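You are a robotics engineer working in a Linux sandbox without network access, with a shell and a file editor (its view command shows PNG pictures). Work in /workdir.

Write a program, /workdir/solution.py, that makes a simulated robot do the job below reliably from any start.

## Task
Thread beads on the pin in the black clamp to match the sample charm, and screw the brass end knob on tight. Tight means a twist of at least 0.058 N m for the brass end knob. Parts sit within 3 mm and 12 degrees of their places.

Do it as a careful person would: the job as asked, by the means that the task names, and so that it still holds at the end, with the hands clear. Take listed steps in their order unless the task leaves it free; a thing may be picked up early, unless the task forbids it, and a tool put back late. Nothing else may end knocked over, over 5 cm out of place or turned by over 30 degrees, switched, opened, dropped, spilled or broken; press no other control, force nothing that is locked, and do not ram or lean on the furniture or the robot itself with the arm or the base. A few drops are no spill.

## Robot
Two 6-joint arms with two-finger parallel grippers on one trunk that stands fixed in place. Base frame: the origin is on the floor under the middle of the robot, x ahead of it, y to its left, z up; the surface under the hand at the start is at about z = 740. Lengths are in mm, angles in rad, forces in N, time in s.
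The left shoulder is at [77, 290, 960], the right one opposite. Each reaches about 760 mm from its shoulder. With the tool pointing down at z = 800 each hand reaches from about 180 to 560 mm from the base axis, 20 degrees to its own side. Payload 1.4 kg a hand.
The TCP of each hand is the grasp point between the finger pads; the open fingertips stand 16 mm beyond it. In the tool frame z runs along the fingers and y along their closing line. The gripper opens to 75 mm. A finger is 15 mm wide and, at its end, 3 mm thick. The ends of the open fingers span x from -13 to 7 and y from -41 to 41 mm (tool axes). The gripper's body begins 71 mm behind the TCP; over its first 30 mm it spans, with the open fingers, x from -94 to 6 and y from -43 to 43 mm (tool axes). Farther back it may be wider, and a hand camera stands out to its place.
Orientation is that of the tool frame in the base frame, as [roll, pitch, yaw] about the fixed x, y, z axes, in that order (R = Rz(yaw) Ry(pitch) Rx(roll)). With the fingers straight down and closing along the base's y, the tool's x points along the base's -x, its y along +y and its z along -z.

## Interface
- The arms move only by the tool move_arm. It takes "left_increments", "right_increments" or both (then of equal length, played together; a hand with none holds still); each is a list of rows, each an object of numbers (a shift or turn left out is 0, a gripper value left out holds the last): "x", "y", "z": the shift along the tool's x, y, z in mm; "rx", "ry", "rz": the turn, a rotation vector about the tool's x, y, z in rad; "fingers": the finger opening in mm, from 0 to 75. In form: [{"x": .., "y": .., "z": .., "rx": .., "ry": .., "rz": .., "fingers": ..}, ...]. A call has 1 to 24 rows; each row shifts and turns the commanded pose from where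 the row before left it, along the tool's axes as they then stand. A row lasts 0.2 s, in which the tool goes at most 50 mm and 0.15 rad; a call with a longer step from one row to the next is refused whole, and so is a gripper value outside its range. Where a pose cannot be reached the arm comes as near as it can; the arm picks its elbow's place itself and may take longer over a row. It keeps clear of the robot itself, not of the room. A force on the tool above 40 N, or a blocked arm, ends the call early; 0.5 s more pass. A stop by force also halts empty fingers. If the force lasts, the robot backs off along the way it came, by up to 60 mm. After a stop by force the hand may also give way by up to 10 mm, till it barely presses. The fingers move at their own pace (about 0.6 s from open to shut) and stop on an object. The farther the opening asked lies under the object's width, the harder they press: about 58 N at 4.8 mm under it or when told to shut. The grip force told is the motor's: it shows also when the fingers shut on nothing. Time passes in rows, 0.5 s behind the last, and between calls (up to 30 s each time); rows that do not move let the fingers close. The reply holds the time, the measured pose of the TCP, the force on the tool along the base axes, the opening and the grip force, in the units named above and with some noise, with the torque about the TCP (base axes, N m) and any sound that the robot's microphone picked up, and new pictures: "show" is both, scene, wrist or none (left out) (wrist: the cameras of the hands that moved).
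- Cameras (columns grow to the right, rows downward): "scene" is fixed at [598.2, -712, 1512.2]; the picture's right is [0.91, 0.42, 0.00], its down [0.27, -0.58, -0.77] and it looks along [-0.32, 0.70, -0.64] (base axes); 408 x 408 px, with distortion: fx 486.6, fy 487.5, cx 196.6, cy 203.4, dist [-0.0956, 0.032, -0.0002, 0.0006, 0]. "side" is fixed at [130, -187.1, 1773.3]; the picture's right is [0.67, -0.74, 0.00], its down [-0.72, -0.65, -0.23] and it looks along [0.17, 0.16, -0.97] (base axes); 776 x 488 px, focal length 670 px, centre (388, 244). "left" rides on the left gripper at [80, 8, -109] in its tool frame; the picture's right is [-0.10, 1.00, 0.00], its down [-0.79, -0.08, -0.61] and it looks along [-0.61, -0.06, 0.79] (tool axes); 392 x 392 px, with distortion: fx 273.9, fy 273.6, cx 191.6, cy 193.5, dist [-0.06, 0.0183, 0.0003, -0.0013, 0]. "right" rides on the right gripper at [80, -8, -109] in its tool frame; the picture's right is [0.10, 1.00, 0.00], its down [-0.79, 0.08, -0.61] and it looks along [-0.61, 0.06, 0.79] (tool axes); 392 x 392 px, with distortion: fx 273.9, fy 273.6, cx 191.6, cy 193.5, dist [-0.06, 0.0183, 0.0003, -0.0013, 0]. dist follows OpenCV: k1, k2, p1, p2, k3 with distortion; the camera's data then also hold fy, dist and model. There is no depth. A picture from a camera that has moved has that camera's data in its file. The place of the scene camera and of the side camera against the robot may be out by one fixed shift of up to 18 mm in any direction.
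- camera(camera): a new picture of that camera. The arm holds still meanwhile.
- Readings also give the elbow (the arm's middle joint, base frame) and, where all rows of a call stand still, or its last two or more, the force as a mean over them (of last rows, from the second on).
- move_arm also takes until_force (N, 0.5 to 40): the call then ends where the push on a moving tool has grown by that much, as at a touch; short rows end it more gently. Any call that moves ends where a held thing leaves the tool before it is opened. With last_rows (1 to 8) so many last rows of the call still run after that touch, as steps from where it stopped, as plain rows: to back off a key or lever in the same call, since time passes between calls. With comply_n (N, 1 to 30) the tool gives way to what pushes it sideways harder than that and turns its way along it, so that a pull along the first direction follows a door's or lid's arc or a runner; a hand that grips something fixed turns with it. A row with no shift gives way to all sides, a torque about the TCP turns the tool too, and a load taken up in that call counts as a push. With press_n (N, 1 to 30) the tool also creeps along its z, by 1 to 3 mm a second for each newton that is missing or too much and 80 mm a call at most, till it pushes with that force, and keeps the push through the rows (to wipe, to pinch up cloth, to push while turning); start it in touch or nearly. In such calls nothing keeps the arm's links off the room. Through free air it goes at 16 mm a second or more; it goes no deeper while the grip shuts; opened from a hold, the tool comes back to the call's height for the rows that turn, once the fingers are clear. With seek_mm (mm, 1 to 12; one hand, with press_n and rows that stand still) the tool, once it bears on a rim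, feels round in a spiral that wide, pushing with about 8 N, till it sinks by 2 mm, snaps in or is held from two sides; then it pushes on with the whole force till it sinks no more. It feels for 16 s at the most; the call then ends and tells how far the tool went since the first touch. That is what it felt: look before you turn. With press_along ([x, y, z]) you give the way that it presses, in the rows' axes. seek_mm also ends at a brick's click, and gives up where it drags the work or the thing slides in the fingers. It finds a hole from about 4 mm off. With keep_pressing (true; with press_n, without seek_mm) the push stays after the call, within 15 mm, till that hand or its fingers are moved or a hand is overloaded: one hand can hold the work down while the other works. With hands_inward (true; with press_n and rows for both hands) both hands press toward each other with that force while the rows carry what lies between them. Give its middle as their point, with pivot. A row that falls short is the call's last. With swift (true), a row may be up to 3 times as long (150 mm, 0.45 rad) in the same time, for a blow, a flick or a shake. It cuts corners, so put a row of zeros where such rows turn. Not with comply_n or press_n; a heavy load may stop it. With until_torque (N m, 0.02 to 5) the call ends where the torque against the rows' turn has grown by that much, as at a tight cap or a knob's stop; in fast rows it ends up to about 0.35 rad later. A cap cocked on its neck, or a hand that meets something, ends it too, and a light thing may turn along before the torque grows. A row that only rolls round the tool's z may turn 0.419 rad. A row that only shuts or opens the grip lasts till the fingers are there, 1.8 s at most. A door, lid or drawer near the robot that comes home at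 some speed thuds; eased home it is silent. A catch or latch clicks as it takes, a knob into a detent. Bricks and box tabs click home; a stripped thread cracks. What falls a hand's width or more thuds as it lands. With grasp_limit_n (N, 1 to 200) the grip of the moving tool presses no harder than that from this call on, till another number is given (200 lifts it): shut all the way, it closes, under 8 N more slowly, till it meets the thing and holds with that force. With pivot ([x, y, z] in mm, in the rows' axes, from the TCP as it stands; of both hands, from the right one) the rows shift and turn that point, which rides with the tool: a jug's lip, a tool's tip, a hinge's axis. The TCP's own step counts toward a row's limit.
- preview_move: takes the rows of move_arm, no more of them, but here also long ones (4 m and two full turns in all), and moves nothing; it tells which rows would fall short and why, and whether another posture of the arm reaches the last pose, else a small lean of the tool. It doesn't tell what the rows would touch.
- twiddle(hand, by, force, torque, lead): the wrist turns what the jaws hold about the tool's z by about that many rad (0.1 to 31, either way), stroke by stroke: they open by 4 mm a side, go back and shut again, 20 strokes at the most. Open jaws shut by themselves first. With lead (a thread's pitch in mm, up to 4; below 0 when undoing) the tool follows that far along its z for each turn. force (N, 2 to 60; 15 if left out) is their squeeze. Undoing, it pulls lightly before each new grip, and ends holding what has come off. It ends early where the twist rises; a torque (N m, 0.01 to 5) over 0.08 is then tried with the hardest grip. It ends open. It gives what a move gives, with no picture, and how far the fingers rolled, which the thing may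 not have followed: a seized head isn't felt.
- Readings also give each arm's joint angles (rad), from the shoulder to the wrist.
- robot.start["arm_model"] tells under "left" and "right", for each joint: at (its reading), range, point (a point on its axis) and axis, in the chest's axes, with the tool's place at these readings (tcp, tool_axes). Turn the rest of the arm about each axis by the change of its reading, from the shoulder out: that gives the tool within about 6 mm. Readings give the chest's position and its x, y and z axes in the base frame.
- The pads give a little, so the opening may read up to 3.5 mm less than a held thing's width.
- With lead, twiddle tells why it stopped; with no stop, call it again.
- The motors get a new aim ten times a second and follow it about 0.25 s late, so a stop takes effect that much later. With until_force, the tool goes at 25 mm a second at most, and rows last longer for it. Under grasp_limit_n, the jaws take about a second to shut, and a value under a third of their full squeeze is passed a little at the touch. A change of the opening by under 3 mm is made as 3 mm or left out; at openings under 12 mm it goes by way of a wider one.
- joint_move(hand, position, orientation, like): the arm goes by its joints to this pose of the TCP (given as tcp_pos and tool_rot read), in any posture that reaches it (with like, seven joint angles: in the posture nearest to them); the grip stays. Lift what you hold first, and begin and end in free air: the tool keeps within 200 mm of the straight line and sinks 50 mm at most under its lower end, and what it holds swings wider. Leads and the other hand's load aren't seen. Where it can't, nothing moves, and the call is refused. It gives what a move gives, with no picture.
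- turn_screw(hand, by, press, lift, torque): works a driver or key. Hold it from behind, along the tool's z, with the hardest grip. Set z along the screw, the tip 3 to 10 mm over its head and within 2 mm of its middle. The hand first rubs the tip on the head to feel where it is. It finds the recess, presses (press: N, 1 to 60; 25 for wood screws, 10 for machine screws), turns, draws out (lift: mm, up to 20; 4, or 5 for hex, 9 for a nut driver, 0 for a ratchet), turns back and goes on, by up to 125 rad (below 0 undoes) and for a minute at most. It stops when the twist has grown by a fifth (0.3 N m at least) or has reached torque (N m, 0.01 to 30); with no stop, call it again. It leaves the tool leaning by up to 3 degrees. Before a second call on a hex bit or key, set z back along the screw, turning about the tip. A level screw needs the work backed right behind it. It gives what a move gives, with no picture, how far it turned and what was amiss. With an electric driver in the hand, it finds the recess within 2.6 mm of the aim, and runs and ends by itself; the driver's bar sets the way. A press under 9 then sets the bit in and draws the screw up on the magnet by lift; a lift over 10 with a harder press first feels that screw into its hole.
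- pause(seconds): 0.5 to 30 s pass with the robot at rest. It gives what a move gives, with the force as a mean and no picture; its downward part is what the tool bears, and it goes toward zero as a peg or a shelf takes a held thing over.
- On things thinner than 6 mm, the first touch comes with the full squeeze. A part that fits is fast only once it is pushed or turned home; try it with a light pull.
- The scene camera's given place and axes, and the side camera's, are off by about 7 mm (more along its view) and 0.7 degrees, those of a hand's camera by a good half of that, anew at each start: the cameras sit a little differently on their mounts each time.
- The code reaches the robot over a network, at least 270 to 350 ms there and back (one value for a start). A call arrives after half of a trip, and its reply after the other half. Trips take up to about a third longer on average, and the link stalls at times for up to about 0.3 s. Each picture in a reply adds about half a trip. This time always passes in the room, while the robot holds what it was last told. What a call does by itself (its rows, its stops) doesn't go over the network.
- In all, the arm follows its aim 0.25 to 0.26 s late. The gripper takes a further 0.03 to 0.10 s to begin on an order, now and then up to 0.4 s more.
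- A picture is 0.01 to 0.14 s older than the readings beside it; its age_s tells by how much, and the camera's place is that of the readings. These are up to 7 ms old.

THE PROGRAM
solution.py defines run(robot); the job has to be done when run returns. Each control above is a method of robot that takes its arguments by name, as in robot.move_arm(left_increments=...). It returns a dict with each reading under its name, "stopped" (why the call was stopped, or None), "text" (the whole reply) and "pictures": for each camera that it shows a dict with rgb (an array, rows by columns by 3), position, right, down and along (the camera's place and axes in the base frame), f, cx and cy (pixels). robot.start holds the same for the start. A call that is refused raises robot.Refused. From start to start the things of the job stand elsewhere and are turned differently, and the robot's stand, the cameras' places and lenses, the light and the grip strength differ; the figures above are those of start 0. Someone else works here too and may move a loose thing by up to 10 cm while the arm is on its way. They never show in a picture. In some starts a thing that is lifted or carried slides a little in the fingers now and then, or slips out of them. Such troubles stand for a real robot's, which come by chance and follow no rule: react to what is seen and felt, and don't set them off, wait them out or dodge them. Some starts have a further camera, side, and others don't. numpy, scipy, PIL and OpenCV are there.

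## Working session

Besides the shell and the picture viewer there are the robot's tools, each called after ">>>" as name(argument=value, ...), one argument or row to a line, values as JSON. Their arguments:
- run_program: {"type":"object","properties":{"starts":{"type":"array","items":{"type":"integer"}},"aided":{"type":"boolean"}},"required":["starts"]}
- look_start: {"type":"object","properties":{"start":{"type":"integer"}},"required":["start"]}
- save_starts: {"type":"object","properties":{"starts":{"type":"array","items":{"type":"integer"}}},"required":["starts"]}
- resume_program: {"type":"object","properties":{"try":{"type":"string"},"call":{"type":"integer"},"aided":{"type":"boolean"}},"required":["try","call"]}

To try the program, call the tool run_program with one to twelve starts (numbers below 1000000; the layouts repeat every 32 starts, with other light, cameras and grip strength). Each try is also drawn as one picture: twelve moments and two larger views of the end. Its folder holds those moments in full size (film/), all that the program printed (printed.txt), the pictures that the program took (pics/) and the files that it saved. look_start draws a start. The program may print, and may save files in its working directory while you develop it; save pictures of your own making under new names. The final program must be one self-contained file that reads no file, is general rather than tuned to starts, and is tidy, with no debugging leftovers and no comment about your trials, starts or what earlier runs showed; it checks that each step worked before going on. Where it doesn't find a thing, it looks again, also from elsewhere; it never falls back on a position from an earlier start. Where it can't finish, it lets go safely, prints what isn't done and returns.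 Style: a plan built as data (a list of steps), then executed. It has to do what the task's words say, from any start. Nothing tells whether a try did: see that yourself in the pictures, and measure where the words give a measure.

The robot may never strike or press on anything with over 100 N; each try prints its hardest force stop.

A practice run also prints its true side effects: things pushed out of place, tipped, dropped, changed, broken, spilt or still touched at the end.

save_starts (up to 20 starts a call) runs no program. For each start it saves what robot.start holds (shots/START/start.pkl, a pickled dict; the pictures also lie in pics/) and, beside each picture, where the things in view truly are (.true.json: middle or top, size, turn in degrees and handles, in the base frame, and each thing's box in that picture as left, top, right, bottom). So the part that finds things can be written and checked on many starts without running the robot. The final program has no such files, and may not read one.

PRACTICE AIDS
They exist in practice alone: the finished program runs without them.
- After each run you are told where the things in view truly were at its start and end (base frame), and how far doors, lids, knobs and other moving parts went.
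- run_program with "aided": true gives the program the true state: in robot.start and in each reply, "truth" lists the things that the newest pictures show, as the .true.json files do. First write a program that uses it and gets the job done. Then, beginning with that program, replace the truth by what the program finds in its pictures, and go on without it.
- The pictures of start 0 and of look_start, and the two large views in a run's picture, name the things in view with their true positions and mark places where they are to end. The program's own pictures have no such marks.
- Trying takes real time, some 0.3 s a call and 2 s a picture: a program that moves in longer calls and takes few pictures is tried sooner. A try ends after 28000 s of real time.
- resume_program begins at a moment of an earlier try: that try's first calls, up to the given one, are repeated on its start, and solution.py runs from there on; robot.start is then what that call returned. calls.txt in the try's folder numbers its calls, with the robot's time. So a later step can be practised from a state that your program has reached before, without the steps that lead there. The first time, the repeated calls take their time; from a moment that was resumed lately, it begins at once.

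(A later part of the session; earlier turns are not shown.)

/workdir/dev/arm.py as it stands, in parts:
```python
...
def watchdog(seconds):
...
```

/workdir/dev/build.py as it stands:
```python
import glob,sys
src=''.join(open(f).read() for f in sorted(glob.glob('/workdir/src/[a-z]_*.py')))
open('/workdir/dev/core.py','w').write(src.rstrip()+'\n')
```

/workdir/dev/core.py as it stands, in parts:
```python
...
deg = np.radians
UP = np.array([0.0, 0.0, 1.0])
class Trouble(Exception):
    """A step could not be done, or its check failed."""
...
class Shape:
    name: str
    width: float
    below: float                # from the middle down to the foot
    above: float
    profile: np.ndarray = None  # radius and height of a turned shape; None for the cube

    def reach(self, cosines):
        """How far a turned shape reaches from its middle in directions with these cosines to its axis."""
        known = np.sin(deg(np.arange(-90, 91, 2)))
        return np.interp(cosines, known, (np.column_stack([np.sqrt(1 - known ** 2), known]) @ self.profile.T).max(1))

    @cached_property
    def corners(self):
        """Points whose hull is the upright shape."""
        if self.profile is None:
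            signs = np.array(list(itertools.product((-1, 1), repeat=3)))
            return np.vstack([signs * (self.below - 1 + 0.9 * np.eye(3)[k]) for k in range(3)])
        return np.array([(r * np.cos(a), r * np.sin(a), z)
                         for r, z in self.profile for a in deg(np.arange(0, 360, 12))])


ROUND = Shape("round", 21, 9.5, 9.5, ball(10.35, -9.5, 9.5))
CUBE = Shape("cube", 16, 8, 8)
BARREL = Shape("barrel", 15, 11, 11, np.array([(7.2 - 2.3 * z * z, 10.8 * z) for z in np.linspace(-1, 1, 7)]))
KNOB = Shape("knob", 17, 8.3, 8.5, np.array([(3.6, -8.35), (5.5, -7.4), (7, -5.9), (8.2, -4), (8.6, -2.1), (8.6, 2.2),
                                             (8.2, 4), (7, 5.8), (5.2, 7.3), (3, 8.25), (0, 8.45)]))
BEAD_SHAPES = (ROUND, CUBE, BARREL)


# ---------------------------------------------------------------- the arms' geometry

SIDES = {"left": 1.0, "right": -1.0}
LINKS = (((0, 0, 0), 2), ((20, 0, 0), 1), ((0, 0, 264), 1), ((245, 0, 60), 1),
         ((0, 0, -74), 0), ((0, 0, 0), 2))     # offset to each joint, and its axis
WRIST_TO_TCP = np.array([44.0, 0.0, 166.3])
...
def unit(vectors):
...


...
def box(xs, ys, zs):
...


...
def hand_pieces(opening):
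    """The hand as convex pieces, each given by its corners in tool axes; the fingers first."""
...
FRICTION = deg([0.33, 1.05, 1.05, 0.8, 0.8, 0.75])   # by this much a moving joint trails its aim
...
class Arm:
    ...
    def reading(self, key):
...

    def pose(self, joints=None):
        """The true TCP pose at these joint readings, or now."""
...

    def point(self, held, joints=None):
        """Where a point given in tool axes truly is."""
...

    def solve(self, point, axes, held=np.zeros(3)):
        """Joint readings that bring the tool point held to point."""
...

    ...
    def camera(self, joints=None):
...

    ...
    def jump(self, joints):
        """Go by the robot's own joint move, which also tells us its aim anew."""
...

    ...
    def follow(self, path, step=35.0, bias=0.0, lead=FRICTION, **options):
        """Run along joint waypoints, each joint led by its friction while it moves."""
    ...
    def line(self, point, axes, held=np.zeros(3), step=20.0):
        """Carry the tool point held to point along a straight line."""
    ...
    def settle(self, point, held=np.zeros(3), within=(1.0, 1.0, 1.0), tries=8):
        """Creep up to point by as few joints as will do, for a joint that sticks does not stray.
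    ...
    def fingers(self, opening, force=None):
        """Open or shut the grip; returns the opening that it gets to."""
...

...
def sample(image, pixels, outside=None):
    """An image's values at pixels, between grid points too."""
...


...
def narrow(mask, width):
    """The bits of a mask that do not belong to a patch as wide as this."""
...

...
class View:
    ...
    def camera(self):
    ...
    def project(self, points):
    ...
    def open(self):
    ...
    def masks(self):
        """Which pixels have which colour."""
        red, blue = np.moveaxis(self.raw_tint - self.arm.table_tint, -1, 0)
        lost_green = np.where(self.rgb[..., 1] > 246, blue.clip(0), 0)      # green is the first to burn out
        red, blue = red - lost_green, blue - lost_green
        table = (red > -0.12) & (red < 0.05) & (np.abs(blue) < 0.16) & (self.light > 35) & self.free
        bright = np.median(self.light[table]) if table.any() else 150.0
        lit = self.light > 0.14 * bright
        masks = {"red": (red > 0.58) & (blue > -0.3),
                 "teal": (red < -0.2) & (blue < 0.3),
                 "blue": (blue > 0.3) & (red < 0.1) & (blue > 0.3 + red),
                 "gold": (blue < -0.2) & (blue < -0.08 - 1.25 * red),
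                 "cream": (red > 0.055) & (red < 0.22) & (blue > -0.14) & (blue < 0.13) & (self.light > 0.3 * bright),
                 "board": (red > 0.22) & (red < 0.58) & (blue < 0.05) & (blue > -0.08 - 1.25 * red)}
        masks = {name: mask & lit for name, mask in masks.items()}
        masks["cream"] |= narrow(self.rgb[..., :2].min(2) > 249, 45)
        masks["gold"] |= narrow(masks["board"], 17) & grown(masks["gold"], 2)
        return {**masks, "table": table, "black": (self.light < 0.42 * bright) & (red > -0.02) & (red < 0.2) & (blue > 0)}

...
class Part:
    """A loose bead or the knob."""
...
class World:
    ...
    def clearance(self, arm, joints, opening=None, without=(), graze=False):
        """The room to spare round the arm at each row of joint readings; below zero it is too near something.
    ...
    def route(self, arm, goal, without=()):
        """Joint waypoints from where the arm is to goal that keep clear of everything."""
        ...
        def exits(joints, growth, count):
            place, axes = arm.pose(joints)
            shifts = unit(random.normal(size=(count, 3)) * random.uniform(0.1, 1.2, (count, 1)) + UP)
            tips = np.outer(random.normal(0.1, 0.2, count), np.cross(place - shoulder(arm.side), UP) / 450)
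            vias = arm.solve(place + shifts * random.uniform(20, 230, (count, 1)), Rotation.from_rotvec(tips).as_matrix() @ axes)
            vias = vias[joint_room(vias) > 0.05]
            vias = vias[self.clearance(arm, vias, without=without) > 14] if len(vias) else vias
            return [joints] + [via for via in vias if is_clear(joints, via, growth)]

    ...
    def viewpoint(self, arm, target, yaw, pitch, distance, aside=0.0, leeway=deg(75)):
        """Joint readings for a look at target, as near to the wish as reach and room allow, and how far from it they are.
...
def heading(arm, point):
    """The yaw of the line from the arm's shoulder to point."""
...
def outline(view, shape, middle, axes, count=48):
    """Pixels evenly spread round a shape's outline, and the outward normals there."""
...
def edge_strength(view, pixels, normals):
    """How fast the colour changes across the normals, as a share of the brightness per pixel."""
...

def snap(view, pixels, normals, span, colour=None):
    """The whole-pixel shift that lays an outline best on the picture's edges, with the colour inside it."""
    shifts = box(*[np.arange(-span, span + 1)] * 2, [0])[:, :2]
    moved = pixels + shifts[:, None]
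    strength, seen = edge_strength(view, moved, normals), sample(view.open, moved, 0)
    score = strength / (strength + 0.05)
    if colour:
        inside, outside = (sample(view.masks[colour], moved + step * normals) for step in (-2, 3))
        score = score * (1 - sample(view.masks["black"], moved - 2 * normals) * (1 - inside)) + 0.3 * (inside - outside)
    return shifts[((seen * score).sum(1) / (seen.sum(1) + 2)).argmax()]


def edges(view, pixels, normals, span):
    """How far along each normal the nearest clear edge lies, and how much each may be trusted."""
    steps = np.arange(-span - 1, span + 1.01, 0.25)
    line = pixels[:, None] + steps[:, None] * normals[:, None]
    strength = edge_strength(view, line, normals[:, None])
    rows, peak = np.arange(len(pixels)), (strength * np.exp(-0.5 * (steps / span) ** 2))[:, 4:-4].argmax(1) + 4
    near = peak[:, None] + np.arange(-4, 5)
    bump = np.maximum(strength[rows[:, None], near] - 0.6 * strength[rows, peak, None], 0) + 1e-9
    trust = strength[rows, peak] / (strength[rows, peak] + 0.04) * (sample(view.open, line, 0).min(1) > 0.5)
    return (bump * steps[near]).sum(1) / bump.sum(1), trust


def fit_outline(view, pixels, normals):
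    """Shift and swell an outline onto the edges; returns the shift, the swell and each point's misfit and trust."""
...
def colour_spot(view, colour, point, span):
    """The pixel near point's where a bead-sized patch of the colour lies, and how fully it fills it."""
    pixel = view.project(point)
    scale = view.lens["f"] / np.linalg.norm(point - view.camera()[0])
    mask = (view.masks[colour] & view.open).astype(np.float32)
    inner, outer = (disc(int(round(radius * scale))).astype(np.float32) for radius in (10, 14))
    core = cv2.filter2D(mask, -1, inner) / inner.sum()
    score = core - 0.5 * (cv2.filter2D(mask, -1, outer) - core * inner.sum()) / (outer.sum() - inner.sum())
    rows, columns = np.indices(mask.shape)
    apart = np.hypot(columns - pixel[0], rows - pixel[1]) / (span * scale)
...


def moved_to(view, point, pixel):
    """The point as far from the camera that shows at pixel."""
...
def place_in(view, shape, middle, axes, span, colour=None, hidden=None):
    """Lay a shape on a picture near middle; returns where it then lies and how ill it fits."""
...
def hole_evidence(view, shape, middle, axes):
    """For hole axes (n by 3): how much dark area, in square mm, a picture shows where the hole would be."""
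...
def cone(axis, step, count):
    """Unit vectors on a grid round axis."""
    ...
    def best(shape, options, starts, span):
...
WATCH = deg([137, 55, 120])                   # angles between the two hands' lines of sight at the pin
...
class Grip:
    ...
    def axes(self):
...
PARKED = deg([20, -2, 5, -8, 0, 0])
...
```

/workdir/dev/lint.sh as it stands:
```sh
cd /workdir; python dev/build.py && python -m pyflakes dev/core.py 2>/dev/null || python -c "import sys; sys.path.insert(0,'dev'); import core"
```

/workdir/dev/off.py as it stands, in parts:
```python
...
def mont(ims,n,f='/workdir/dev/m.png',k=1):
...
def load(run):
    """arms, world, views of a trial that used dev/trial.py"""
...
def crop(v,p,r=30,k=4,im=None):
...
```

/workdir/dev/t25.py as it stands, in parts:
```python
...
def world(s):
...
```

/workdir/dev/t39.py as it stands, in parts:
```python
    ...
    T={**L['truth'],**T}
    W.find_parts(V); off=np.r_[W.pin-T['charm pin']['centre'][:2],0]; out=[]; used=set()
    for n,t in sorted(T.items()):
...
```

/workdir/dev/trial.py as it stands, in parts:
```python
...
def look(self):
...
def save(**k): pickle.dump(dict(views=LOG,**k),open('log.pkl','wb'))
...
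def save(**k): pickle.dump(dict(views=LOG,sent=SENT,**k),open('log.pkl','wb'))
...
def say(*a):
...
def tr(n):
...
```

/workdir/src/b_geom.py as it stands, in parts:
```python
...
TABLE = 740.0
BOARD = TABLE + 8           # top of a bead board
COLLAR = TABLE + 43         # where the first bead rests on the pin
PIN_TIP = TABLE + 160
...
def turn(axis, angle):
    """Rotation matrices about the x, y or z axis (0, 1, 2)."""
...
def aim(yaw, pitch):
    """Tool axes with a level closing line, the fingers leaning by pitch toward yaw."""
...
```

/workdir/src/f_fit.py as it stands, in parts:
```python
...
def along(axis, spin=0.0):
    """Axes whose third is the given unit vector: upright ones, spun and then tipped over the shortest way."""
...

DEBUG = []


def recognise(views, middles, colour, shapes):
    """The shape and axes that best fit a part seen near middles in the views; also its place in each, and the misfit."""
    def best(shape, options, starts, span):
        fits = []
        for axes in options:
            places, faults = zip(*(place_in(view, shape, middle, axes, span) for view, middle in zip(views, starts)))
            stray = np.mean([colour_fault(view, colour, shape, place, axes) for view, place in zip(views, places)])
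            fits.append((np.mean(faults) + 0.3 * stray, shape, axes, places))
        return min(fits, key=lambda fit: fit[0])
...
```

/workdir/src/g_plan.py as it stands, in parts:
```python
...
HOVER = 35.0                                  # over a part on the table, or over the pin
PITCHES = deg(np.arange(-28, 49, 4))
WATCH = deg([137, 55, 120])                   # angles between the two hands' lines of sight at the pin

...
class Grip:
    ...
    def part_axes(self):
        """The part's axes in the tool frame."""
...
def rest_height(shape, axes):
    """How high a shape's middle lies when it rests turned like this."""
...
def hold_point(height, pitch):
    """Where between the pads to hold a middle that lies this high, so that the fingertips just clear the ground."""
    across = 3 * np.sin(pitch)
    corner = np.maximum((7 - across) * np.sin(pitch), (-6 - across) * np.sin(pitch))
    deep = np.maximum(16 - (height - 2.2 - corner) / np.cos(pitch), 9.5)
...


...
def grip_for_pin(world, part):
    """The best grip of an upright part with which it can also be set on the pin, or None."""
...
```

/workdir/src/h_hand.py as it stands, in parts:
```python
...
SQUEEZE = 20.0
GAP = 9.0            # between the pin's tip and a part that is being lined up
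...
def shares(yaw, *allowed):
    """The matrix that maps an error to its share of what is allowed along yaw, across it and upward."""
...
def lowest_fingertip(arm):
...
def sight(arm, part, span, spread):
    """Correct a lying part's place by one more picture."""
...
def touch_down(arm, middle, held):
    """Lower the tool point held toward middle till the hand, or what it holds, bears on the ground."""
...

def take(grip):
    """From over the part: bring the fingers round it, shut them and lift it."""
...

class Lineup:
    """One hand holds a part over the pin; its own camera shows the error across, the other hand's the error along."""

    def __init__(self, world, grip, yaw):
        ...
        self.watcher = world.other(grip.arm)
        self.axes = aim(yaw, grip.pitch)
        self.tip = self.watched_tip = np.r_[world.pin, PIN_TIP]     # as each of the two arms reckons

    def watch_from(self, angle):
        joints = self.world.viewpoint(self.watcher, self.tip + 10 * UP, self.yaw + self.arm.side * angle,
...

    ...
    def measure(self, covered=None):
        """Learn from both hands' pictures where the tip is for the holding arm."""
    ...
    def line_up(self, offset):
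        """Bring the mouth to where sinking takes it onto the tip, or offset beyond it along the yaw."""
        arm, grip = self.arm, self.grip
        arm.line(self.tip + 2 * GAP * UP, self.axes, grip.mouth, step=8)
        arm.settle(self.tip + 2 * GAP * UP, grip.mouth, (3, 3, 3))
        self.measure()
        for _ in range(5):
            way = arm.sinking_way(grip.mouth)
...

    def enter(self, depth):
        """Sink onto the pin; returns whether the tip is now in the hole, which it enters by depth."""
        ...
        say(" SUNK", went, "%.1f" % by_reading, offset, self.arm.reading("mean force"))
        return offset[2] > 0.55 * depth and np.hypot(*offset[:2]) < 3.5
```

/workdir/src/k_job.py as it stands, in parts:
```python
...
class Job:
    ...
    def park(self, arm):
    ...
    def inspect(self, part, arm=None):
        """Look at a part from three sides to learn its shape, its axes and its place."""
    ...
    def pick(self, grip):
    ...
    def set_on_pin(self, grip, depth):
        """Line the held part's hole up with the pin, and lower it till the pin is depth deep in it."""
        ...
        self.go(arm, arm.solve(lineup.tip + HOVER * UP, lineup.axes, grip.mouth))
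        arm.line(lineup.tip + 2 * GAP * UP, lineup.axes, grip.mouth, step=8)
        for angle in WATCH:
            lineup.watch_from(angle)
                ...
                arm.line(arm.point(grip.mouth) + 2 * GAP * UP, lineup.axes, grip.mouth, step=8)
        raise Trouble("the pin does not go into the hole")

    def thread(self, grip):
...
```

View /workdir/dev/m.png

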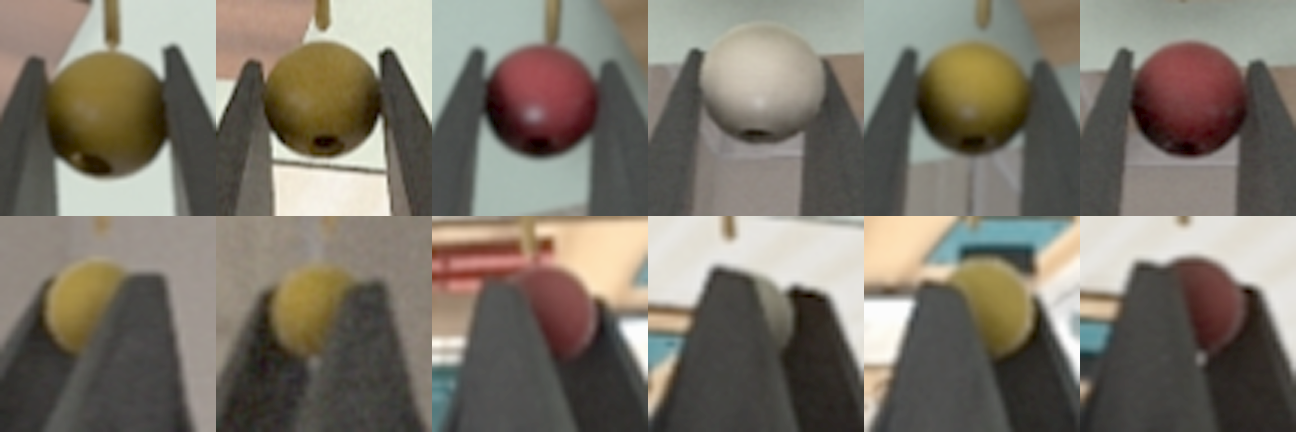

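```bash
cd /workdir/dev; cat > t46.py <<'EOF'
from off import *
from core import *
def sized(v,col,guess):
    px,fill=colour_spot(v,col,guess,25); m=moved_to(v,guess,px); cam=v.camera()[0]; best=None
    for d in np.arange(-24,25,2.0):
        q=m+d*unit(m-cam); pl,f=place_in(v,ROUND,q,np.eye(3),4,col)
        if best is None or f<best[0]: best=(f,pl)
    f,pl=best
    for _ in range(2):
        pix,nor=outline(v,ROUND,pl,np.eye(3)); sh,sw,mis,tr=fit_outline(v,pix,nor); r=np.linalg.norm(pix-pix.mean(0),axis=1).mean()
        pl=moved_to(v,pl,v.project(pl)+sh); pl=cam+(pl-cam)*r/(r+sw*1.1)
    return pl,f
for run in ('017_start20','017_start12','017_start3'):
  A,W,V,L=load(run)
  for n in ('red round bead','yellow round bead','cream round bead'):
    col={'yellow':'gold'}.get(n.split()[0],n.split()[0]); out=[]
    for i,v in enumerate([v for v in V if v.tag=='pick '+n][2:]):
        p,R=v.arm.pose(v.joints); pl,f=sized(v,col,p+R@[0,0,12]); loc=(pl-p)@R
        low=(p+np.vstack(hand_pieces(round(v.opening))[:2])@R.T)[:,2].min()
        out.append('%4.1f %4.1f h%4.1f f%.2f'%(loc[0],loc[2],pl[2]-low,f))
    print(run[4:].ljust(8),n[:3],' |'.join(out))
EOF
python t46.py
```

```text
start20  red  5.2 27.4 h-9.1 f0.06 |-4.2 14.4 h 6.7 f0.09 |-1.4 13.4 h 6.7 f0.10 |-1.6 13.5 h 6.3 f0.09 |-2.8 13.8 h 6.8 f0.10 |-1.7 13.4 h 6.6 f0.10 |-0.6 11.4 h 7.6 f0.09
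start20  yel  1.5 15.6 h 1.6 f0.10 | 0.8  6.9 h10.3 f0.09 | 4.2  7.4 h10.4 f0.08 |-0.3  9.6 h10.0 f0.09 |-1.0  9.3 h10.1 f0.08 |-2.4  9.4 h 8.5 f0.07
start20  cre  7.2 24.8 h-7.8 f0.22 | 9.6 -12.0 h23.6 f0.27 | 7.1  8.1 h 6.8 f0.21 | 6.4  7.1 h 8.1 f0.20 | 6.7  6.6 h 8.5 f0.19 | 6.6  6.7 h 8.2 f0.17 | 6.1  6.9 h 8.5 f0.20
start12  red -0.1 24.0 h-2.9 f0.10 |-7.9 17.7 h 6.4 f0.14 |-3.1 17.2 h 5.1 f0.14 |-1.7 15.4 h 5.2 f0.09
start12  yel  1.4 20.2 h-2.0 f0.08 |-1.8  9.6 h 9.1 f0.10 |-0.8 11.2 h 7.2 f0.10 |-0.1 10.6 h 7.6 f0.10
start12  cre  4.0 23.4 h-4.5 f0.23 | 2.8 -3.4 h18.7 f0.27 |-0.1  5.0 h13.2 f0.30 | 3.0 17.5 h 1.0 f0.23 | 1.0 14.7 h 4.6 f0.20 | 1.0 14.3 h 4.8 f0.19 |-0.5 16.0 h 4.0 f0.19
start3   red  0.1 21.7 h-2.9 f0.08 |-4.5 15.1 h 4.7 f0.11 |-1.5 13.5 h 5.2 f0.10 |-1.3 13.2 h 5.5 f0.11 |-4.3 16.5 h 3.4 f0.16
start3   yel  2.9 18.1 h-0.2 f0.11 |-0.7 10.8 h 7.9 f0.10 |-1.0 13.3 h 5.8 f0.10 |-2.5 14.7 h 5.1 f0.09
start3   cre  8.1 17.0 h-1.4 f0.20 |-18.0 11.9 h15.2 f0.27 |-15.0 34.1 h-5.3 f0.28 | 2.4 -14.2 h29.2 f0.28 | 3.4 10.0 h 7.2 f0.23 |-15.8 34.9 h-5.3 f0.33 |12.1 -3.5 h15.1 f0.19
```

```bash
cd /workdir/dev; cat > t47.py <<'EOF'
from off import *
from core import *
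ims=[]
for run,tag,sel in (('017_start20','pick cream round bead',[3,4,5]),('017_start12','pick cream round bead',[3,5]),('017_start3','pick cream round bead',[3,4]),('017_start3','pick cream cube bead',[4]),('017_start12','thread cream round bead',[0,8])):
    A,W,V,L=load(run); vs=[v for v in V if v.tag==tag]
    for v in [vs[i] for i in sel]:
        p,R=v.arm.pose(v.joints); c=p+R@[0,0,11]
        red=(v.raw_tint-v.arm.table_tint)[...,0]; t=np.clip(128+red*600,0,255)[...,None].repeat(3,2)
        m=v.rgb*0.3; m[v.masks['cream']]=(255,255,0); m[v.masks['table']]=(0,90,0); m[~v.open]*=0.4
        e=np.clip(np.linalg.norm(v.slopes,axis=2)*2000,0,255)[...,None].repeat(3,2)
        ims.append(np.vstack([crop(v,c,r=36,k=2,im=x) for x in (255*(v.rgb/255)**0.6,t,m,e)]))
mont(ims,10)
EOF
python t47.py
```

```text
(no output)
```

View /workdir/dev/m.png

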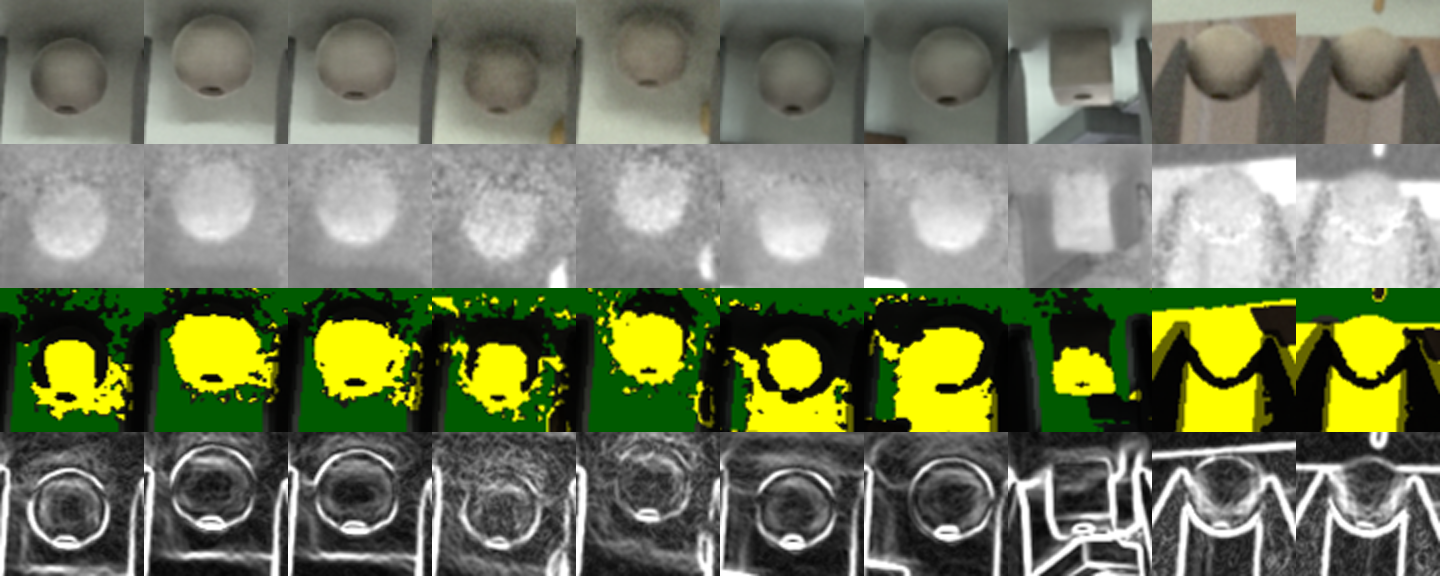

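```bash
cd /workdir; cp dev/core.py dev/core_old.py; python - <<'EOF'
s=open('src/d_view.py').read()
old=s[s.index("    @cached_property\n    def masks(self):"):s.index("        table = (red > -0.12)")]
s=s.replace(old,'''    @cached_property
    def tint(self):
        """How much redder, and how much bluer, than the table each pixel is."""
        red, blue = np.moveaxis(self.raw_tint - self.arm.table_tint, -1, 0)
        lost_green = np.where(self.rgb[..., 1] > 246, blue.clip(0), 0)      # green is the first to burn out
        return red - lost_green, blue - lost_green

    @cached_property
    def tones(self):
        """How much each pixel looks like each bead colour; cream and the table in deep shade differ only by degrees."""
        red, blue = self.tint
        cream = np.interp(red, (0.02, 0.14, 0.23, 0.3), (0, 1, 1, 0)) * (np.abs(blue) < 0.2)
        return {**self.masks, "cream": np.maximum(cream, self.white_specks)}

    @cached_property
    def white_specks(self):
        return narrow(self.rgb[..., :2].min(2) > 249, 45)

    @cached_property
    def masks(self):
        """Which pixels have which colour."""
        red, blue = self.tint
''')
s=s.replace('''        masks["cream"] |= narrow(self.rgb[..., :2].min(2) > 249, 45)''','''        masks["cream"] |= self.white_specks''')
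open('src/d_view.py','w').write(s)
s=open('src/f_fit.py').read()
old=s[s.index("def snap("):s.index("def edges(")]
s=s.replace(old,'''def edge_score(view, pixels, normals):
    """From 0 to 1: how clearly a sharp edge, rather than mere shading, runs through each pixel."""
    inner, strength, outer = (edge_strength(view, pixels + step * normals, normals) for step in (-2.5, 0, 2.5))
    strength = np.maximum(strength - 0.4 * (inner + outer), 0)
    return strength / (strength + 0.03)


def snap(view, pixels, normals, span, colour=None):
    """The whole-pixel shift that lays an outline best on the picture's edges, with the colour inside it."""
    shifts = box(*[np.arange(-span, span + 1)] * 2, [0])[:, :2]
    moved = pixels + shifts[:, None]
    score, seen = edge_score(view, moved, normals), sample(view.open, moved, 0)
    if colour:
        inside, outside = (sample(view.tones[colour], moved + step * normals) for step in (-3, 3))
        score = score + 0.3 * (inside - outside)
    return shifts[((seen * score).sum(1) / (seen.sum(1) + 2)).argmax()]


''')
s=s.replace("    mask = (view.masks[colour] & view.open).astype(np.float32)","    mask = (view.tones[colour] * view.open).astype(np.float32)")
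s=s.replace("    score = core - 0.5 * (cv2.filter2D","    score = core - 0.8 * (cv2.filter2D")
open('src/f_fit.py','w').write(s)
EOF
python dev/build.py; cd dev; cat > t48.py <<'EOF'
# robustness of sight and hold fits from perturbed guesses
from off import *
from core import *
import sys
SH=dict(round=ROUND,barrel=BARREL,knob=KNOB,cube=CUBE,end=KNOB); rnd=np.random.default_rng(0); ims=[]; stats={}
for run in sys.argv[1:]:
  A,W,V,L=load(run)
  for v in V:
    kind,_,n=v.tag.partition(' ')
    if kind not in('pick','thread','watch') or 'cube' in n: continue
    col={'yellow':'gold','brass':'gold'}.get(n.split()[0],n.split()[0]); shape=SH[n.split()[1]]
    p,R=v.arm.pose(v.joints); held=v.opening<23 and v.opening<shape.width+1
    if not held and (kind!='pick' or p[2]>765): continue
    c=p+R@[1,0,10.5] if held else np.r_[(p+R@[1,0,10.5])[:2],740+shape.below]; out=[]; fills=[]
    for k in range(5):
        g=c+rnd.normal(size=3)*(1.2 if held else 2)
        if held: pl,f=place_in(v,shape,g,np.eye(3),8,col)
        else:
            px,fill=colour_spot(v,col,g,12); fills.append(fill); pl,f=place_in(v,shape,moved_to(v,g,px),np.eye(3),6,col)
        out.append(np.r_[v.project(pl),f])
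    out=np.array(out); sp=np.ptp(out[:,:2],axis=0).max(); stats.setdefault((n,held),[]).append((sp,out[:,2].mean(),min(fills+[9])))
    if sp>1.2 or out[:,2].mean()>0.28:
        im=255*(v.rgb/255)**0.6; im=crop(v,c,r=36,k=2,im=im); u=v.project(c)
        for o in out:
            for q in outline(v,shape,moved_to(v,c,o[:2]),np.eye(3),24)[0]: cv2.circle(im,tuple(((q-u+36)*2).astype(int).tolist()),1,(255,0,255),-1)
        ims.append(im)
for k,x in sorted(stats.items()):
    x=np.array(x); print(k,len(x),'spread>1:',(x[:,0]>1).sum(),'max %.1f'%x[:,0].max(),'fault mean %.2f max %.2f'%(x[:,1].mean(),x[:,1].max()),'fill min %.2f'%x[:,2].min())
if ims: mont(ims[:30],10)
EOF
timeout 570 python t48.py 017_start3 017_start12 017_start20 015_start3 015_start10 015_start20
```

```text
('brass end knob', False) 2 spread>1: 1 max 4.1 fault mean 0.27 max 0.30 fill min -0.00
('brass end knob', True) 3 spread>1: 0 max 0.1 fault mean 0.09 max 0.10 fill min 9.00
('cream round bead', False) 18 spread>1: 3 max 2.1 fault mean 0.23 max 0.34 fill min 0.48
('cream round bead', True) 41 spread>1: 3 max 5.1 fault mean 0.19 max 0.35 fill min 9.00
('red round bead', False) 14 spread>1: 0 max 0.9 fault mean 0.17 max 0.29 fill min 0.65
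('red round bead', True) 31 spread>1: 0 max 0.5 fault mean 0.12 max 0.26 fill min 9.00
('teal barrel bead', False) 8 spread>1: 0 max 0.3 fault mean 0.17 max 0.27 fill min 0.37
('teal barrel bead', True) 26 spread>1: 0 max 0.3 fault mean 0.18 max 0.37 fill min 9.00
('yellow round bead', False) 11 spread>1: 0 max 0.4 fault mean 0.13 max 0.18 fill min 0.65
('yellow round bead', True) 25 spread>1: 3 max 8.3 fault mean 0.12 max 0.21 fill min 9.00
```

View /workdir/dev/m.png

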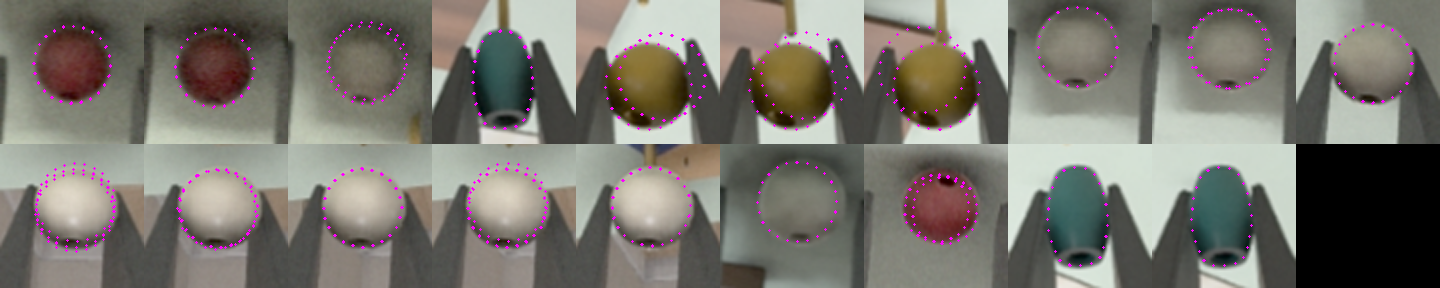

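```bash
cd /workdir/dev; cat > t49.py <<'EOF'
from off import *
from core import *
import sys
SH=dict(round=ROUND,barrel=BARREL,knob=KNOB,cube=CUBE,end=KNOB)
for run in sys.argv[1:]:
  A,W,V,L=load(run); res={}
  for v in V:
    kind,_,n=v.tag.partition(' ')
    if kind not in('pick','thread','watch') or 'round' not in n: continue
    col={'yellow':'gold','brass':'gold'}.get(n.split()[0],n.split()[0]); shape=SH[n.split()[1]]
    p,R=v.arm.pose(v.joints)
    if v.opening>22: continue
    pl,f=place_in(v,shape,p+R@[1,0,10.5],np.eye(3),12,col)
    o=cone(UP,deg(1.5),16); fw=unit(np.cross(R[:,1],UP)); e=hole_evidence(v,shape,pl,o)
    sc=e-0.15*((o@fw)/deg(8))**2-0.03*((o@R[:,1])/deg(8))**2; a=o[sc.argmax()]
    res.setdefault(n,[]).append('%3.0f,%3.0f e%.1f (%s)'%(np.degrees(a@R[:,1]),np.degrees(a@fw),e[sc.argmax()],v.meta['truth'].get(n,{}).get('tilt')))
  for n,r in res.items(): print(run[4:].ljust(7),n[:3],' |'.join(r[:5]))
EOF
timeout 570 python t49.py 017_start3 017_start12 017_start20 015_start3 015_start10 015_start20
```

```text
start3  red  -1, -2 e5.3 (1) | -1, -5 e6.1 (1) | -0, -3 e6.2 (2) | -2, -4 e6.3 (1) | -1, -3 e6.2 (2)
start3  yel   2, -4 e4.9 (4) |  1, -7 e5.2 (5) |  1, -7 e5.3 (4) |  2, -5 e5.3 (3) |  2, -3 e5.6 (3)
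start3  cre   0,  2 e2.9 (2) | -1, -1 e3.4 (3) |  1,  3 e2.8 (3) |  1,  5 e2.5 (3) |  3,  2 e2.5 (3)
start12 red   2,-10 e3.3 (2) |  1,-10 e3.4 (2) |  2, -8 e3.3 (2) |  3, -7 e3.1 (3) |  2, -9 e3.3 (4)
start12 yel  -0, -4 e2.8 (1) |  1, -6 e4.6 (1) |  1, -4 e4.9 (0) | -0, -3 e4.4 (0) |  1, -2 e5.3 (3)
start12 cre  -2, -4 e2.7 (2) | -2, -1 e2.0 (2) | -2, -3 e2.3 (2) | -2, -3 e2.9 (3) | -0, -4 e2.8 (2)
start20 red  -2, -3 e3.6 (2) | -1, -4 e3.9 (1) | -1, -4 e4.0 (2) | -3, -4 e4.2 (2) | -2, -4 e4.1 (2)
start20 yel -14,  1 e4.7 (17) |-14,  1 e4.2 (18) |-13,  3 e4.0 (17) |-14,  2 e4.1 (18) |-14,  2 e4.1 (19)
start20 cre  -3,  8 e1.5 (4) | -2,  8 e0.6 (4) | -2,  7 e0.8 (4) | -1,  7 e1.1 (4) | -2,  8 e1.0 (4)
start3  red   3, -0 e5.3 (3) |  2, -2 e5.5 (3) |  2, -2 e5.6 (3)
start3  yel  -2, -2 e4.7 (1) | -0, -2 e4.3 (0) | -0, -2 e4.4 (0)
start10 red   3, -1 e3.3 (5) |  5, -2 e3.0 (5) |  5, -2 e3.2 (5)
start10 yel   1, -1 e3.2 (2) |  1, -3 e3.9 (2) |  3, -4 e4.0 (2)
start10 cre  -2, -1 e1.8 (1) | -1, -1 e4.4 (1) | -1, -1 e4.3 (0)
start20 red  -3, -4 e3.5 (1) | -0, -5 e3.6 (2) | -0, -5 e3.8 (2)
start20 yel   0, -3 e5.5 (1) | -2, -4 e5.4 (1) | -2, -4 e5.4 (1)
start20 cre  -8, -3 e2.9 (6) | -8, -3 e3.4 (5) | -8, -3 e3.5 (5)
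```

```bash
cd /workdir; python - <<'EOF'
s=open('src/e_world.py').read()
s=s.replace('''            shifts = unit(random.normal(size=(count, 3)) * random.uniform(0.1, 1.2, (count, 1)) + UP)
''','''            ways = np.array([UP, UP, -axes[:, 2], -axes[:, 2] * (1, 1, 0)])[np.arange(count) % 4]
            shifts = unit(random.normal(size=(count, 3)) * random.uniform(0.05, 0.9, (count, 1)) + ways)
''')
open('src/e_world.py','w').write(s)
EOF
python dev/build.py; cd dev; cat > t50.py <<'EOF'
from off import *
from core import *
import core_old
A,W,V,L=load('017_start12')
for a in A: a.joints=[m['after'] for m in L['sent'] if m['arm']==a.name][-1]
A[1].opening=20; o=A[0]; yaw=deg(70)
print(W.clearance(o,o.joints[None]),o.pose()[0],A[1].pose()[0])
for ang in WATCH:
    j,c=W.viewpoint(o,np.r_[W.pin,905],yaw-ang,deg(40),230,leeway=deg(18)); t=time.process_time()
    try: print(np.degrees(ang),c,np.degrees(j),len(W.route(o,j)),time.process_time()-t)
    except Trouble as e: print(np.degrees(ang),np.degrees(j),e,time.process_time()-t)
print(len(W.route(o,PARKED)))
o.joints=PARKED*1
for ang in WATCH:
    j,c=W.viewpoint(o,np.r_[W.pin,905],yaw-ang,deg(40),230,leeway=deg(18)); t=time.process_time()
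    try: print(np.degrees(ang),c,len(W.route(o,j)),time.process_time()-t)
    except Trouble as e: print(np.degrees(ang),e,time.process_time()-t)
EOF
timeout 570 python t50.py
```

```text
[9.9] [419.36 122.44 990.11] [463.86  20.28 926.71]
137.0 1.1313708498984762 [-13.3    1.79  23.88 -63.74 -38.25 -38.41] 1 0.006294553999999897
55.0 [-70.49  27.92  23.09 -80.86  82.91  62.26] the left arm has no clear way 2.6183134939999997
119.99999999999999 1.1313708498984762 [-23.32  -9.75  36.93 -76.94 -19.38 -15.65] 1 0.0073040959999994826
1
137.0 1.1313708498984762 1 0.018079383999999976
55.0 the left arm has no clear way 0.917000635
119.99999999999999 1.1313708498984762 1 0.018393534000000322
```

```bash
cd /workdir; python - <<'EOF'
s=open('src/b_geom.py').read()
s=s.replace("COLLAR = TABLE + 43         #","COLLAR = TABLE + 41.5       #")
open('src/b_geom.py','w').write(s)
s=open('src/g_plan.py').read()
s=s.replace("WATCH = deg([137, 55, 120])  ","WATCH = deg([137, 120, 150]) ")
s=s.replace("    across = 3 * np.sin(pitch)\n","    across = 1.5 + np.sin(pitch)\n")
open('src/g_plan.py','w').write(s)
s=open('src/f_fit.py').read()
s=s.replace('''DEBUG = []


''','''DEBUG = []


def lean_across(view, middle, hinge):
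    """By what angle about the level hinge an all but upright round bead is tipped."""
    tips = box(deg(np.arange(-24, 25)), deg(np.arange(-12, 13, 3)), [0])[:, :2]
    axes = Rotation.from_rotvec(tips @ [hinge, np.cross(UP, hinge)]).apply(UP)
    return tips[(hole_evidence(view, ROUND, middle, axes) - (tips / deg(8)) ** 2 @ (0.04, 0.15)).argmax(), 0]


''')
open('src/f_fit.py','w').write(s)
s=open('src/h_hand.py').read()
old=s[s.index("def take(grip):"):s.index("class Lineup:")]
new='''def centre_on(grip):
    """Bring the open fingers' middle onto the part, which lies between them already."""
    arm, part = grip.arm, grip.part
    for _ in range(4):
        ok = arm.settle(part.middle, grip.held, shares(grip.yaw, 1.3, 0.3, 1.1), tries=12)
        sight(arm, part, 4, (1, 1, 2))
        miss = shares(grip.yaw, 2, 0.5, 2) @ (part.middle - arm.point(grip.held))
        say(" at", ok, miss * (2, 0.5, 2))
        if np.abs(miss).max() < 1:
            break


def take(grip):
    """From over the part: bring the fingers round it, shut them and lift it."""
    arm, part = grip.arm, grip.part
    sight(arm, part, 12, (4, 4, 1.5))
    for rise in (18, 7):
        arm.line(part.middle + rise * UP, grip.axes, grip.held, step=8)
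        sight(arm, part, 6, (2, 2, 0.7))
    touch_down(arm, part.middle, grip.held)
    height = lowest_fingertip(arm) + rest_height(part.shape, part.axes)
    say(" touch %.1f" % (height - part.middle[2]), turn(2, grip.yaw).T @ (arm.point(grip.held) - part.middle), arm.reading("mean force"))
    if abs(height - part.middle[2]) > 12:
        raise Trouble("the fingers bear on something")
    part.middle = np.r_[part.middle[:2], height]
    sight(arm, part, 9, (6, 6, 0.1))
    centre_on(grip)
    place, axes = arm.pose()
    grip.held, grip.part_axes = (part.middle - place) @ axes * (1, 0, 1), axes.T @ part.axes
    width = arm.fingers(0, SQUEEZE)
    say(" width", width, arm.reading("grasp_force"))
    if abs(width - part.shape.width + 0.8) > 2.5:
        raise Trouble(f"the fingers did not close on the {part.colour} part as they should")
    arm.line(arm.point(grip.held) + HOVER * UP, grip.axes, grip.held, step=10)
    check_hold(grip, arm.look(), doubt=0)


def check_hold(grip, view, doubt=0.08):
    """See how the part sits between the fingers; returns its place. A slide is believed if it fits better by doubt."""
    part, (place, axes) = grip.part, grip.arm.pose(view.joints)
    if grip.arm.reading("width") < part.shape.width - 4:
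        raise Trouble(f"the {part.colour} part has slipped from the fingers")
    middle = place + axes @ grip.held
    (seen, fault), (slid, slid_fault) = (place_in(view, part.shape, middle, axes @ grip.part_axes, span, part.colour)
                                         for span in (0, 10))
    seen = slid if slid_fault < fault - doubt else seen
    say(" hold", grip.held, (seen - middle) @ axes, "fault %.2f %.2f" % (fault, slid_fault))
    grip.held = (seen - place) @ axes
    if part.shape is ROUND and part.axes[2, 2] > 0.999:
        hinge = unit(np.cross(axes[:, 1], UP))
        axis = Rotation.from_rotvec(hinge * lean_across(view, seen, hinge)).apply(UP) @ axes
        grip.part_axes = along(unit(grip.part_axes[:, 2] * (1, 0, 1) + axis * (0, 1, 0)))
        say("  lean %.0f" % np.degrees(axis[1]))
    return seen


'''
s=s.replace(old,new)
s=s.replace('''        self.axes = aim(yaw, grip.pitch)
''','''        level = aim(yaw, grip.pitch)
        self.axes = along(level @ grip.part_axes[:, 2]).T @ level
''')
s=s.replace('''        arm, grip = self.arm, self.grip
        arm.line(self.tip + 2 * GAP * UP, self.axes, grip.mouth, step=8)
        arm.settle(self.tip + 2 * GAP * UP, grip.mouth, (3, 3, 3))
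        self.measure()
''','''        arm, grip = self.arm, self.grip
        self.measure()
''')
s=s.replace('''    def watch_from(self, angle):''','''    def stand_off(self):
        """Hold the part well over the tip, and forget what was measured."""
        self.tip = self.watched_tip = np.r_[self.world.pin, PIN_TIP]
        start = self.arm.point(self.grip.mouth)
        if start[2] < PIN_TIP + GAP:
            self.arm.line(np.r_[start[:2], PIN_TIP + 2 * GAP], self.axes, self.grip.mouth, step=8)
        self.arm.line(self.tip + 2 * GAP * UP, self.axes, self.grip.mouth, step=8)
        self.arm.settle(self.tip + 2 * GAP * UP, self.grip.mouth, (3, 3, 3))

    def watch_from(self, angle):''')
s=s.replace("np.hypot(*offset[:2]) < 3.5","np.hypot(*offset[:2]) < 4")
s+='''

# ---------------------------------------------------------------- screwing

STROKE = deg(70)                                # to either side
KNOB_HOLD = np.array([1.5, 0.0, 9.5])
KNOB_OPENING = 34.0
BEARING_DOWN = deg([0, 1.5, 0.75, 0, 0, 0])     # so that the knob never draws the pin out of its clamp


def swing(arm, middle, held, start, end, pitch=0.0, **options):
    """Turn the hand from one yaw to another about the upright through middle."""
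    yaws = np.linspace(start, end, int(abs(end - start) / deg(7)) + 2)[1:]
    arm.follow(arm.solve(middle, aim(yaws, pitch), held), **options)


def stroke(arm, knob, squeeze):
    """With the open fingers round the knob: turn them back, shut them and turn it clockwise; returns the twist read."""
    ahead = heading(arm, knob.middle)
    now = np.arctan2(-arm.pose()[1][0, 1], arm.pose()[1][1, 1])
    swing(arm, knob.middle, KNOB_HOLD, now, ahead + STROKE)
    sight(arm, knob, 8, (3, 3, 0.3))
    arm.settle(knob.middle, KNOB_HOLD, shares(ahead + STROKE, 1.5, 1.2, 1.5))
    say(" regrip", turn(2, ahead + STROKE).T @ (knob.middle - arm.point(KNOB_HOLD)))
    width = arm.fingers(0, squeeze)
    force = arm.reading("grasp_force")
    swing(arm, arm.point(KNOB_HOLD), KNOB_HOLD, ahead + STROKE, ahead - STROKE,
          lead=FRICTION * (1, 0, 0, 1, 1, 1), bias=BEARING_DOWN)
    twist = arm.reading("wrist_torque")[2]
    say(" STROKE w %.1f %.1f f %.1f" % (width, arm.reading("width"), force), "twist", twist, "lag", np.degrees(arm.command - arm.joints), arm.point(KNOB_HOLD) - knob.middle, arm.reading("mean force"), arm.reply.get("sound"))
    arm.fingers(KNOB_OPENING)
    return twist
'''
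open('src/h_hand.py','w').write(s)
s=open('src/k_job.py').read()
old=s[s.index("        arm.line(lineup.tip + 2 * GAP * UP, lineup.axes, grip.mouth, step=8)\n"):s.index('        raise Trouble("the pin does not go into the hole")')]
s=s.replace(old,'''        for angle, offset in itertools.product(WATCH, (0, 0.9, -0.9)):
            lineup.stand_off()
            if offset == 0:
                lineup.watch_from(angle)
            lineup.line_up(offset)
            if lineup.enter(depth):
                self.park(lineup.watcher)
                return lineup
''')
s+='''
    def start_knob(self, grip):
        """Set the held knob on the pin and start it on its thread."""
        arm, knob = grip.arm, grip.part
        lineup = self.set_on_pin(grip, 4)
        ahead = heading(arm, self.world.pin)
        start, end = lineup.yaw, min(lineup.yaw - deg(40), ahead - deg(20))
        swing(arm, arm.point(grip.held), grip.held, start, end, grip.pitch, lead=FRICTION * (1, 0, 0, 1, 1, 1), bias=BEARING_DOWN)
        arm.fingers(KNOB_OPENING)
        knob.middle, knob.axes = arm.point(grip.held), np.eye(3)
        say(" started", knob.middle, lineup.tip)
        arm.line(knob.middle + 4 * UP, aim(end, 0), KNOB_HOLD)
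'''
open('src/k_job.py','w').write(s)
EOF
cat >> dev/trial.py <<'EOF'
def restore(J,run,**k):
    """take over what an earlier try had learnt"""
    L=pickle.load(open(f'/workdir/runs/{run}/log.pkl','rb')); W=J.world
    for a in J.arms:
        m=[v for v in L['views'] if v['arm']==a.name][-1]; a.errors=m['errors']; a.table_tint=m['tint']; a.opening=round(a.reading('width')); a.jump(a.joints)
    W.pin,W.sample,W.boards=L['pin'],L['sample'],L['boards']; TRUTH.update(L['truth'])
    off=np.r_[W.pin-TRUTH['charm pin']['centre'][:2],0]; P={}
    for n,t in TRUTH.items():
        if (n.endswith('bead') or 'knob' in n) and t['centre'][2]<770:
            P[n]=C.Part({'brass':'gold','yellow':'gold'}.get(n.split()[0],n.split()[0]),t['centre']+off); W.parts.append(P[n])
    return P
EOF
cat > solution.py <<'EOF'
import sys; sys.path.insert(0,'/workdir/dev')
from trial import *
deg=C.deg; n='brass end knob'
def run(robot):
    watchdog(2000); J=C.Job(robot); W=J.world
    try:
        P=restore(J,'017_start3'); W.stack_top=892.5; part=P[n]; TAG[0]=n
        J.inspect(part); grip=C.grip_for_pin(W,part); arm=grip.arm; say(grip.arm.name,np.degrees([grip.yaw,grip.pitch]),grip.held,grip.opening)
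        TAG[0]='pick '+n; J.pick(grip); say(' true',tr(n))
        TAG[0]='thread '+n; J.start_knob(grip); TAG[0]='screw'; still=0; last=None; forces=[8,8,8,8,12,12,16,20,30,45,58]
        for i in range(40):
            C.stroke(arm,part,forces[still]); y=tr(n)[1]; say(' true',forces[still],tr(n),tr('charm pin'),None if last is None else (last-y)%360, [l for l in arm.reply['text'].split('\n') if 'sound' in l.lower()])
            if still or (last is not None and i>5 and not 60<(last-y)%360<300): still+=1
            last=y
            if still>=len(forces): break
        arm.look(); say(' true',tr(n)); arm.line(part.middle+40*C.UP,arm.pose()[1],C.KNOB_HOLD); arm.look()
    except Exception as e: say(traceback.format_exc()); print(repr(e))
    save(pin=W.pin,sample=W.sample,boards=W.boards,truth=TRUTH)
EOF
sh dev/lint.sh; tail -2 runs/017_start3/calls.txt
```

```text
640 1050.8 s move_arm
641 1051.2 s camera
```

>>> resume_program(
  try="017_start3",
  call=641,
  aided=true,
)

```text
start 3: the program ran to its end; ended at 1192 s after 85 calls; force stops 0; side effects: none; picture: runs/018_start3/film.png
truly, at the start (base frame, mm): red round bead middle [327.0, -259.0, 749.0], turned -148.0 degrees; cream cube bead middle [419.0, 44.0, 748.0], turned 28.0 degrees; teal barrel bead middle [430.0, -285.0, 751.0], turned -140.0 degrees; yellow round bead middle [339.0, -72.0, 749.0], turned -178.0 degrees; blue cube bead middle [343.0, 40.0, 748.0], turned -146.0 degrees; cream round bead middle [532.0, -92.0, 749.0], turned -48.0 degrees; brass end knob middle [583.0, -273.0, 748.0], turned 19.0 degrees; blue barrel bead middle [435.0, -171.0, 759.0], turned -90.0 degrees; dark bead board middle [435.0, -195.0, 747.0], turned -90.0 degrees;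 red cube bead middle [387.0, 111.0, 756.0], turned -90.0 degrees; pale bead board middle [435.0, 135.0, 747.0], turned -90.0 degrees; teal round bead middle [435.0, 111.0, 757.0], turned -90.0 degrees; charm pin middle [465.0, -30.0, 826.0], turned -90.0 degrees; bearing cap middle [495.0, -492.0, 754.0], turned -90.0 degrees; bearing cap middle [495.0, -537.0, 754.0], turned -90.0 degrees; sample charm middle [630.0, -62.0, 825.0], turned -59.0 degrees
truly, at the end (base frame, mm): red round bead middle [465.0, -30.0, 791.0], turned -133.0 degrees; cream cube bead middle [465.0, -29.0, 809.0], turned 18.0 degrees; teal barrel bead middle [466.0, -30.0, 828.0], turned -73.0 degrees; yellow round bead middle [465.0, -30.0, 848.0], turned -150.0 degrees; blue cube bead middle [465.0, -30.0, 866.0], turned -124.0 degrees; cream round bead middle [465.0, -30.0, 883.0], turned -21.0 degrees; brass end knob middle [465.0, -30.0, 904.0], turned 32.0 degrees; charm pin middle [465.0, -30.0, 826.0], turned -90.0 degrees; blue barrel bead middle [435.0, -171.0, 759.0], turned -90.0 degrees; sample charm middle [630.0, -62.0, 825.0], turned -59.0 degrees; teal round bead middle [435.0, 111.0, 757.0], turned -90.0 degrees; red cube bead middle [387.0, 111.0, 756.0], turned -90.0 degrees; dark bead board middle [435.0, -195.0, 747.0], turned -90.0 degrees; pale bead board middle [435.0, 135.0, 747.0], turned -90.0 degrees
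Trouble('the right arm cannot reach there')
```

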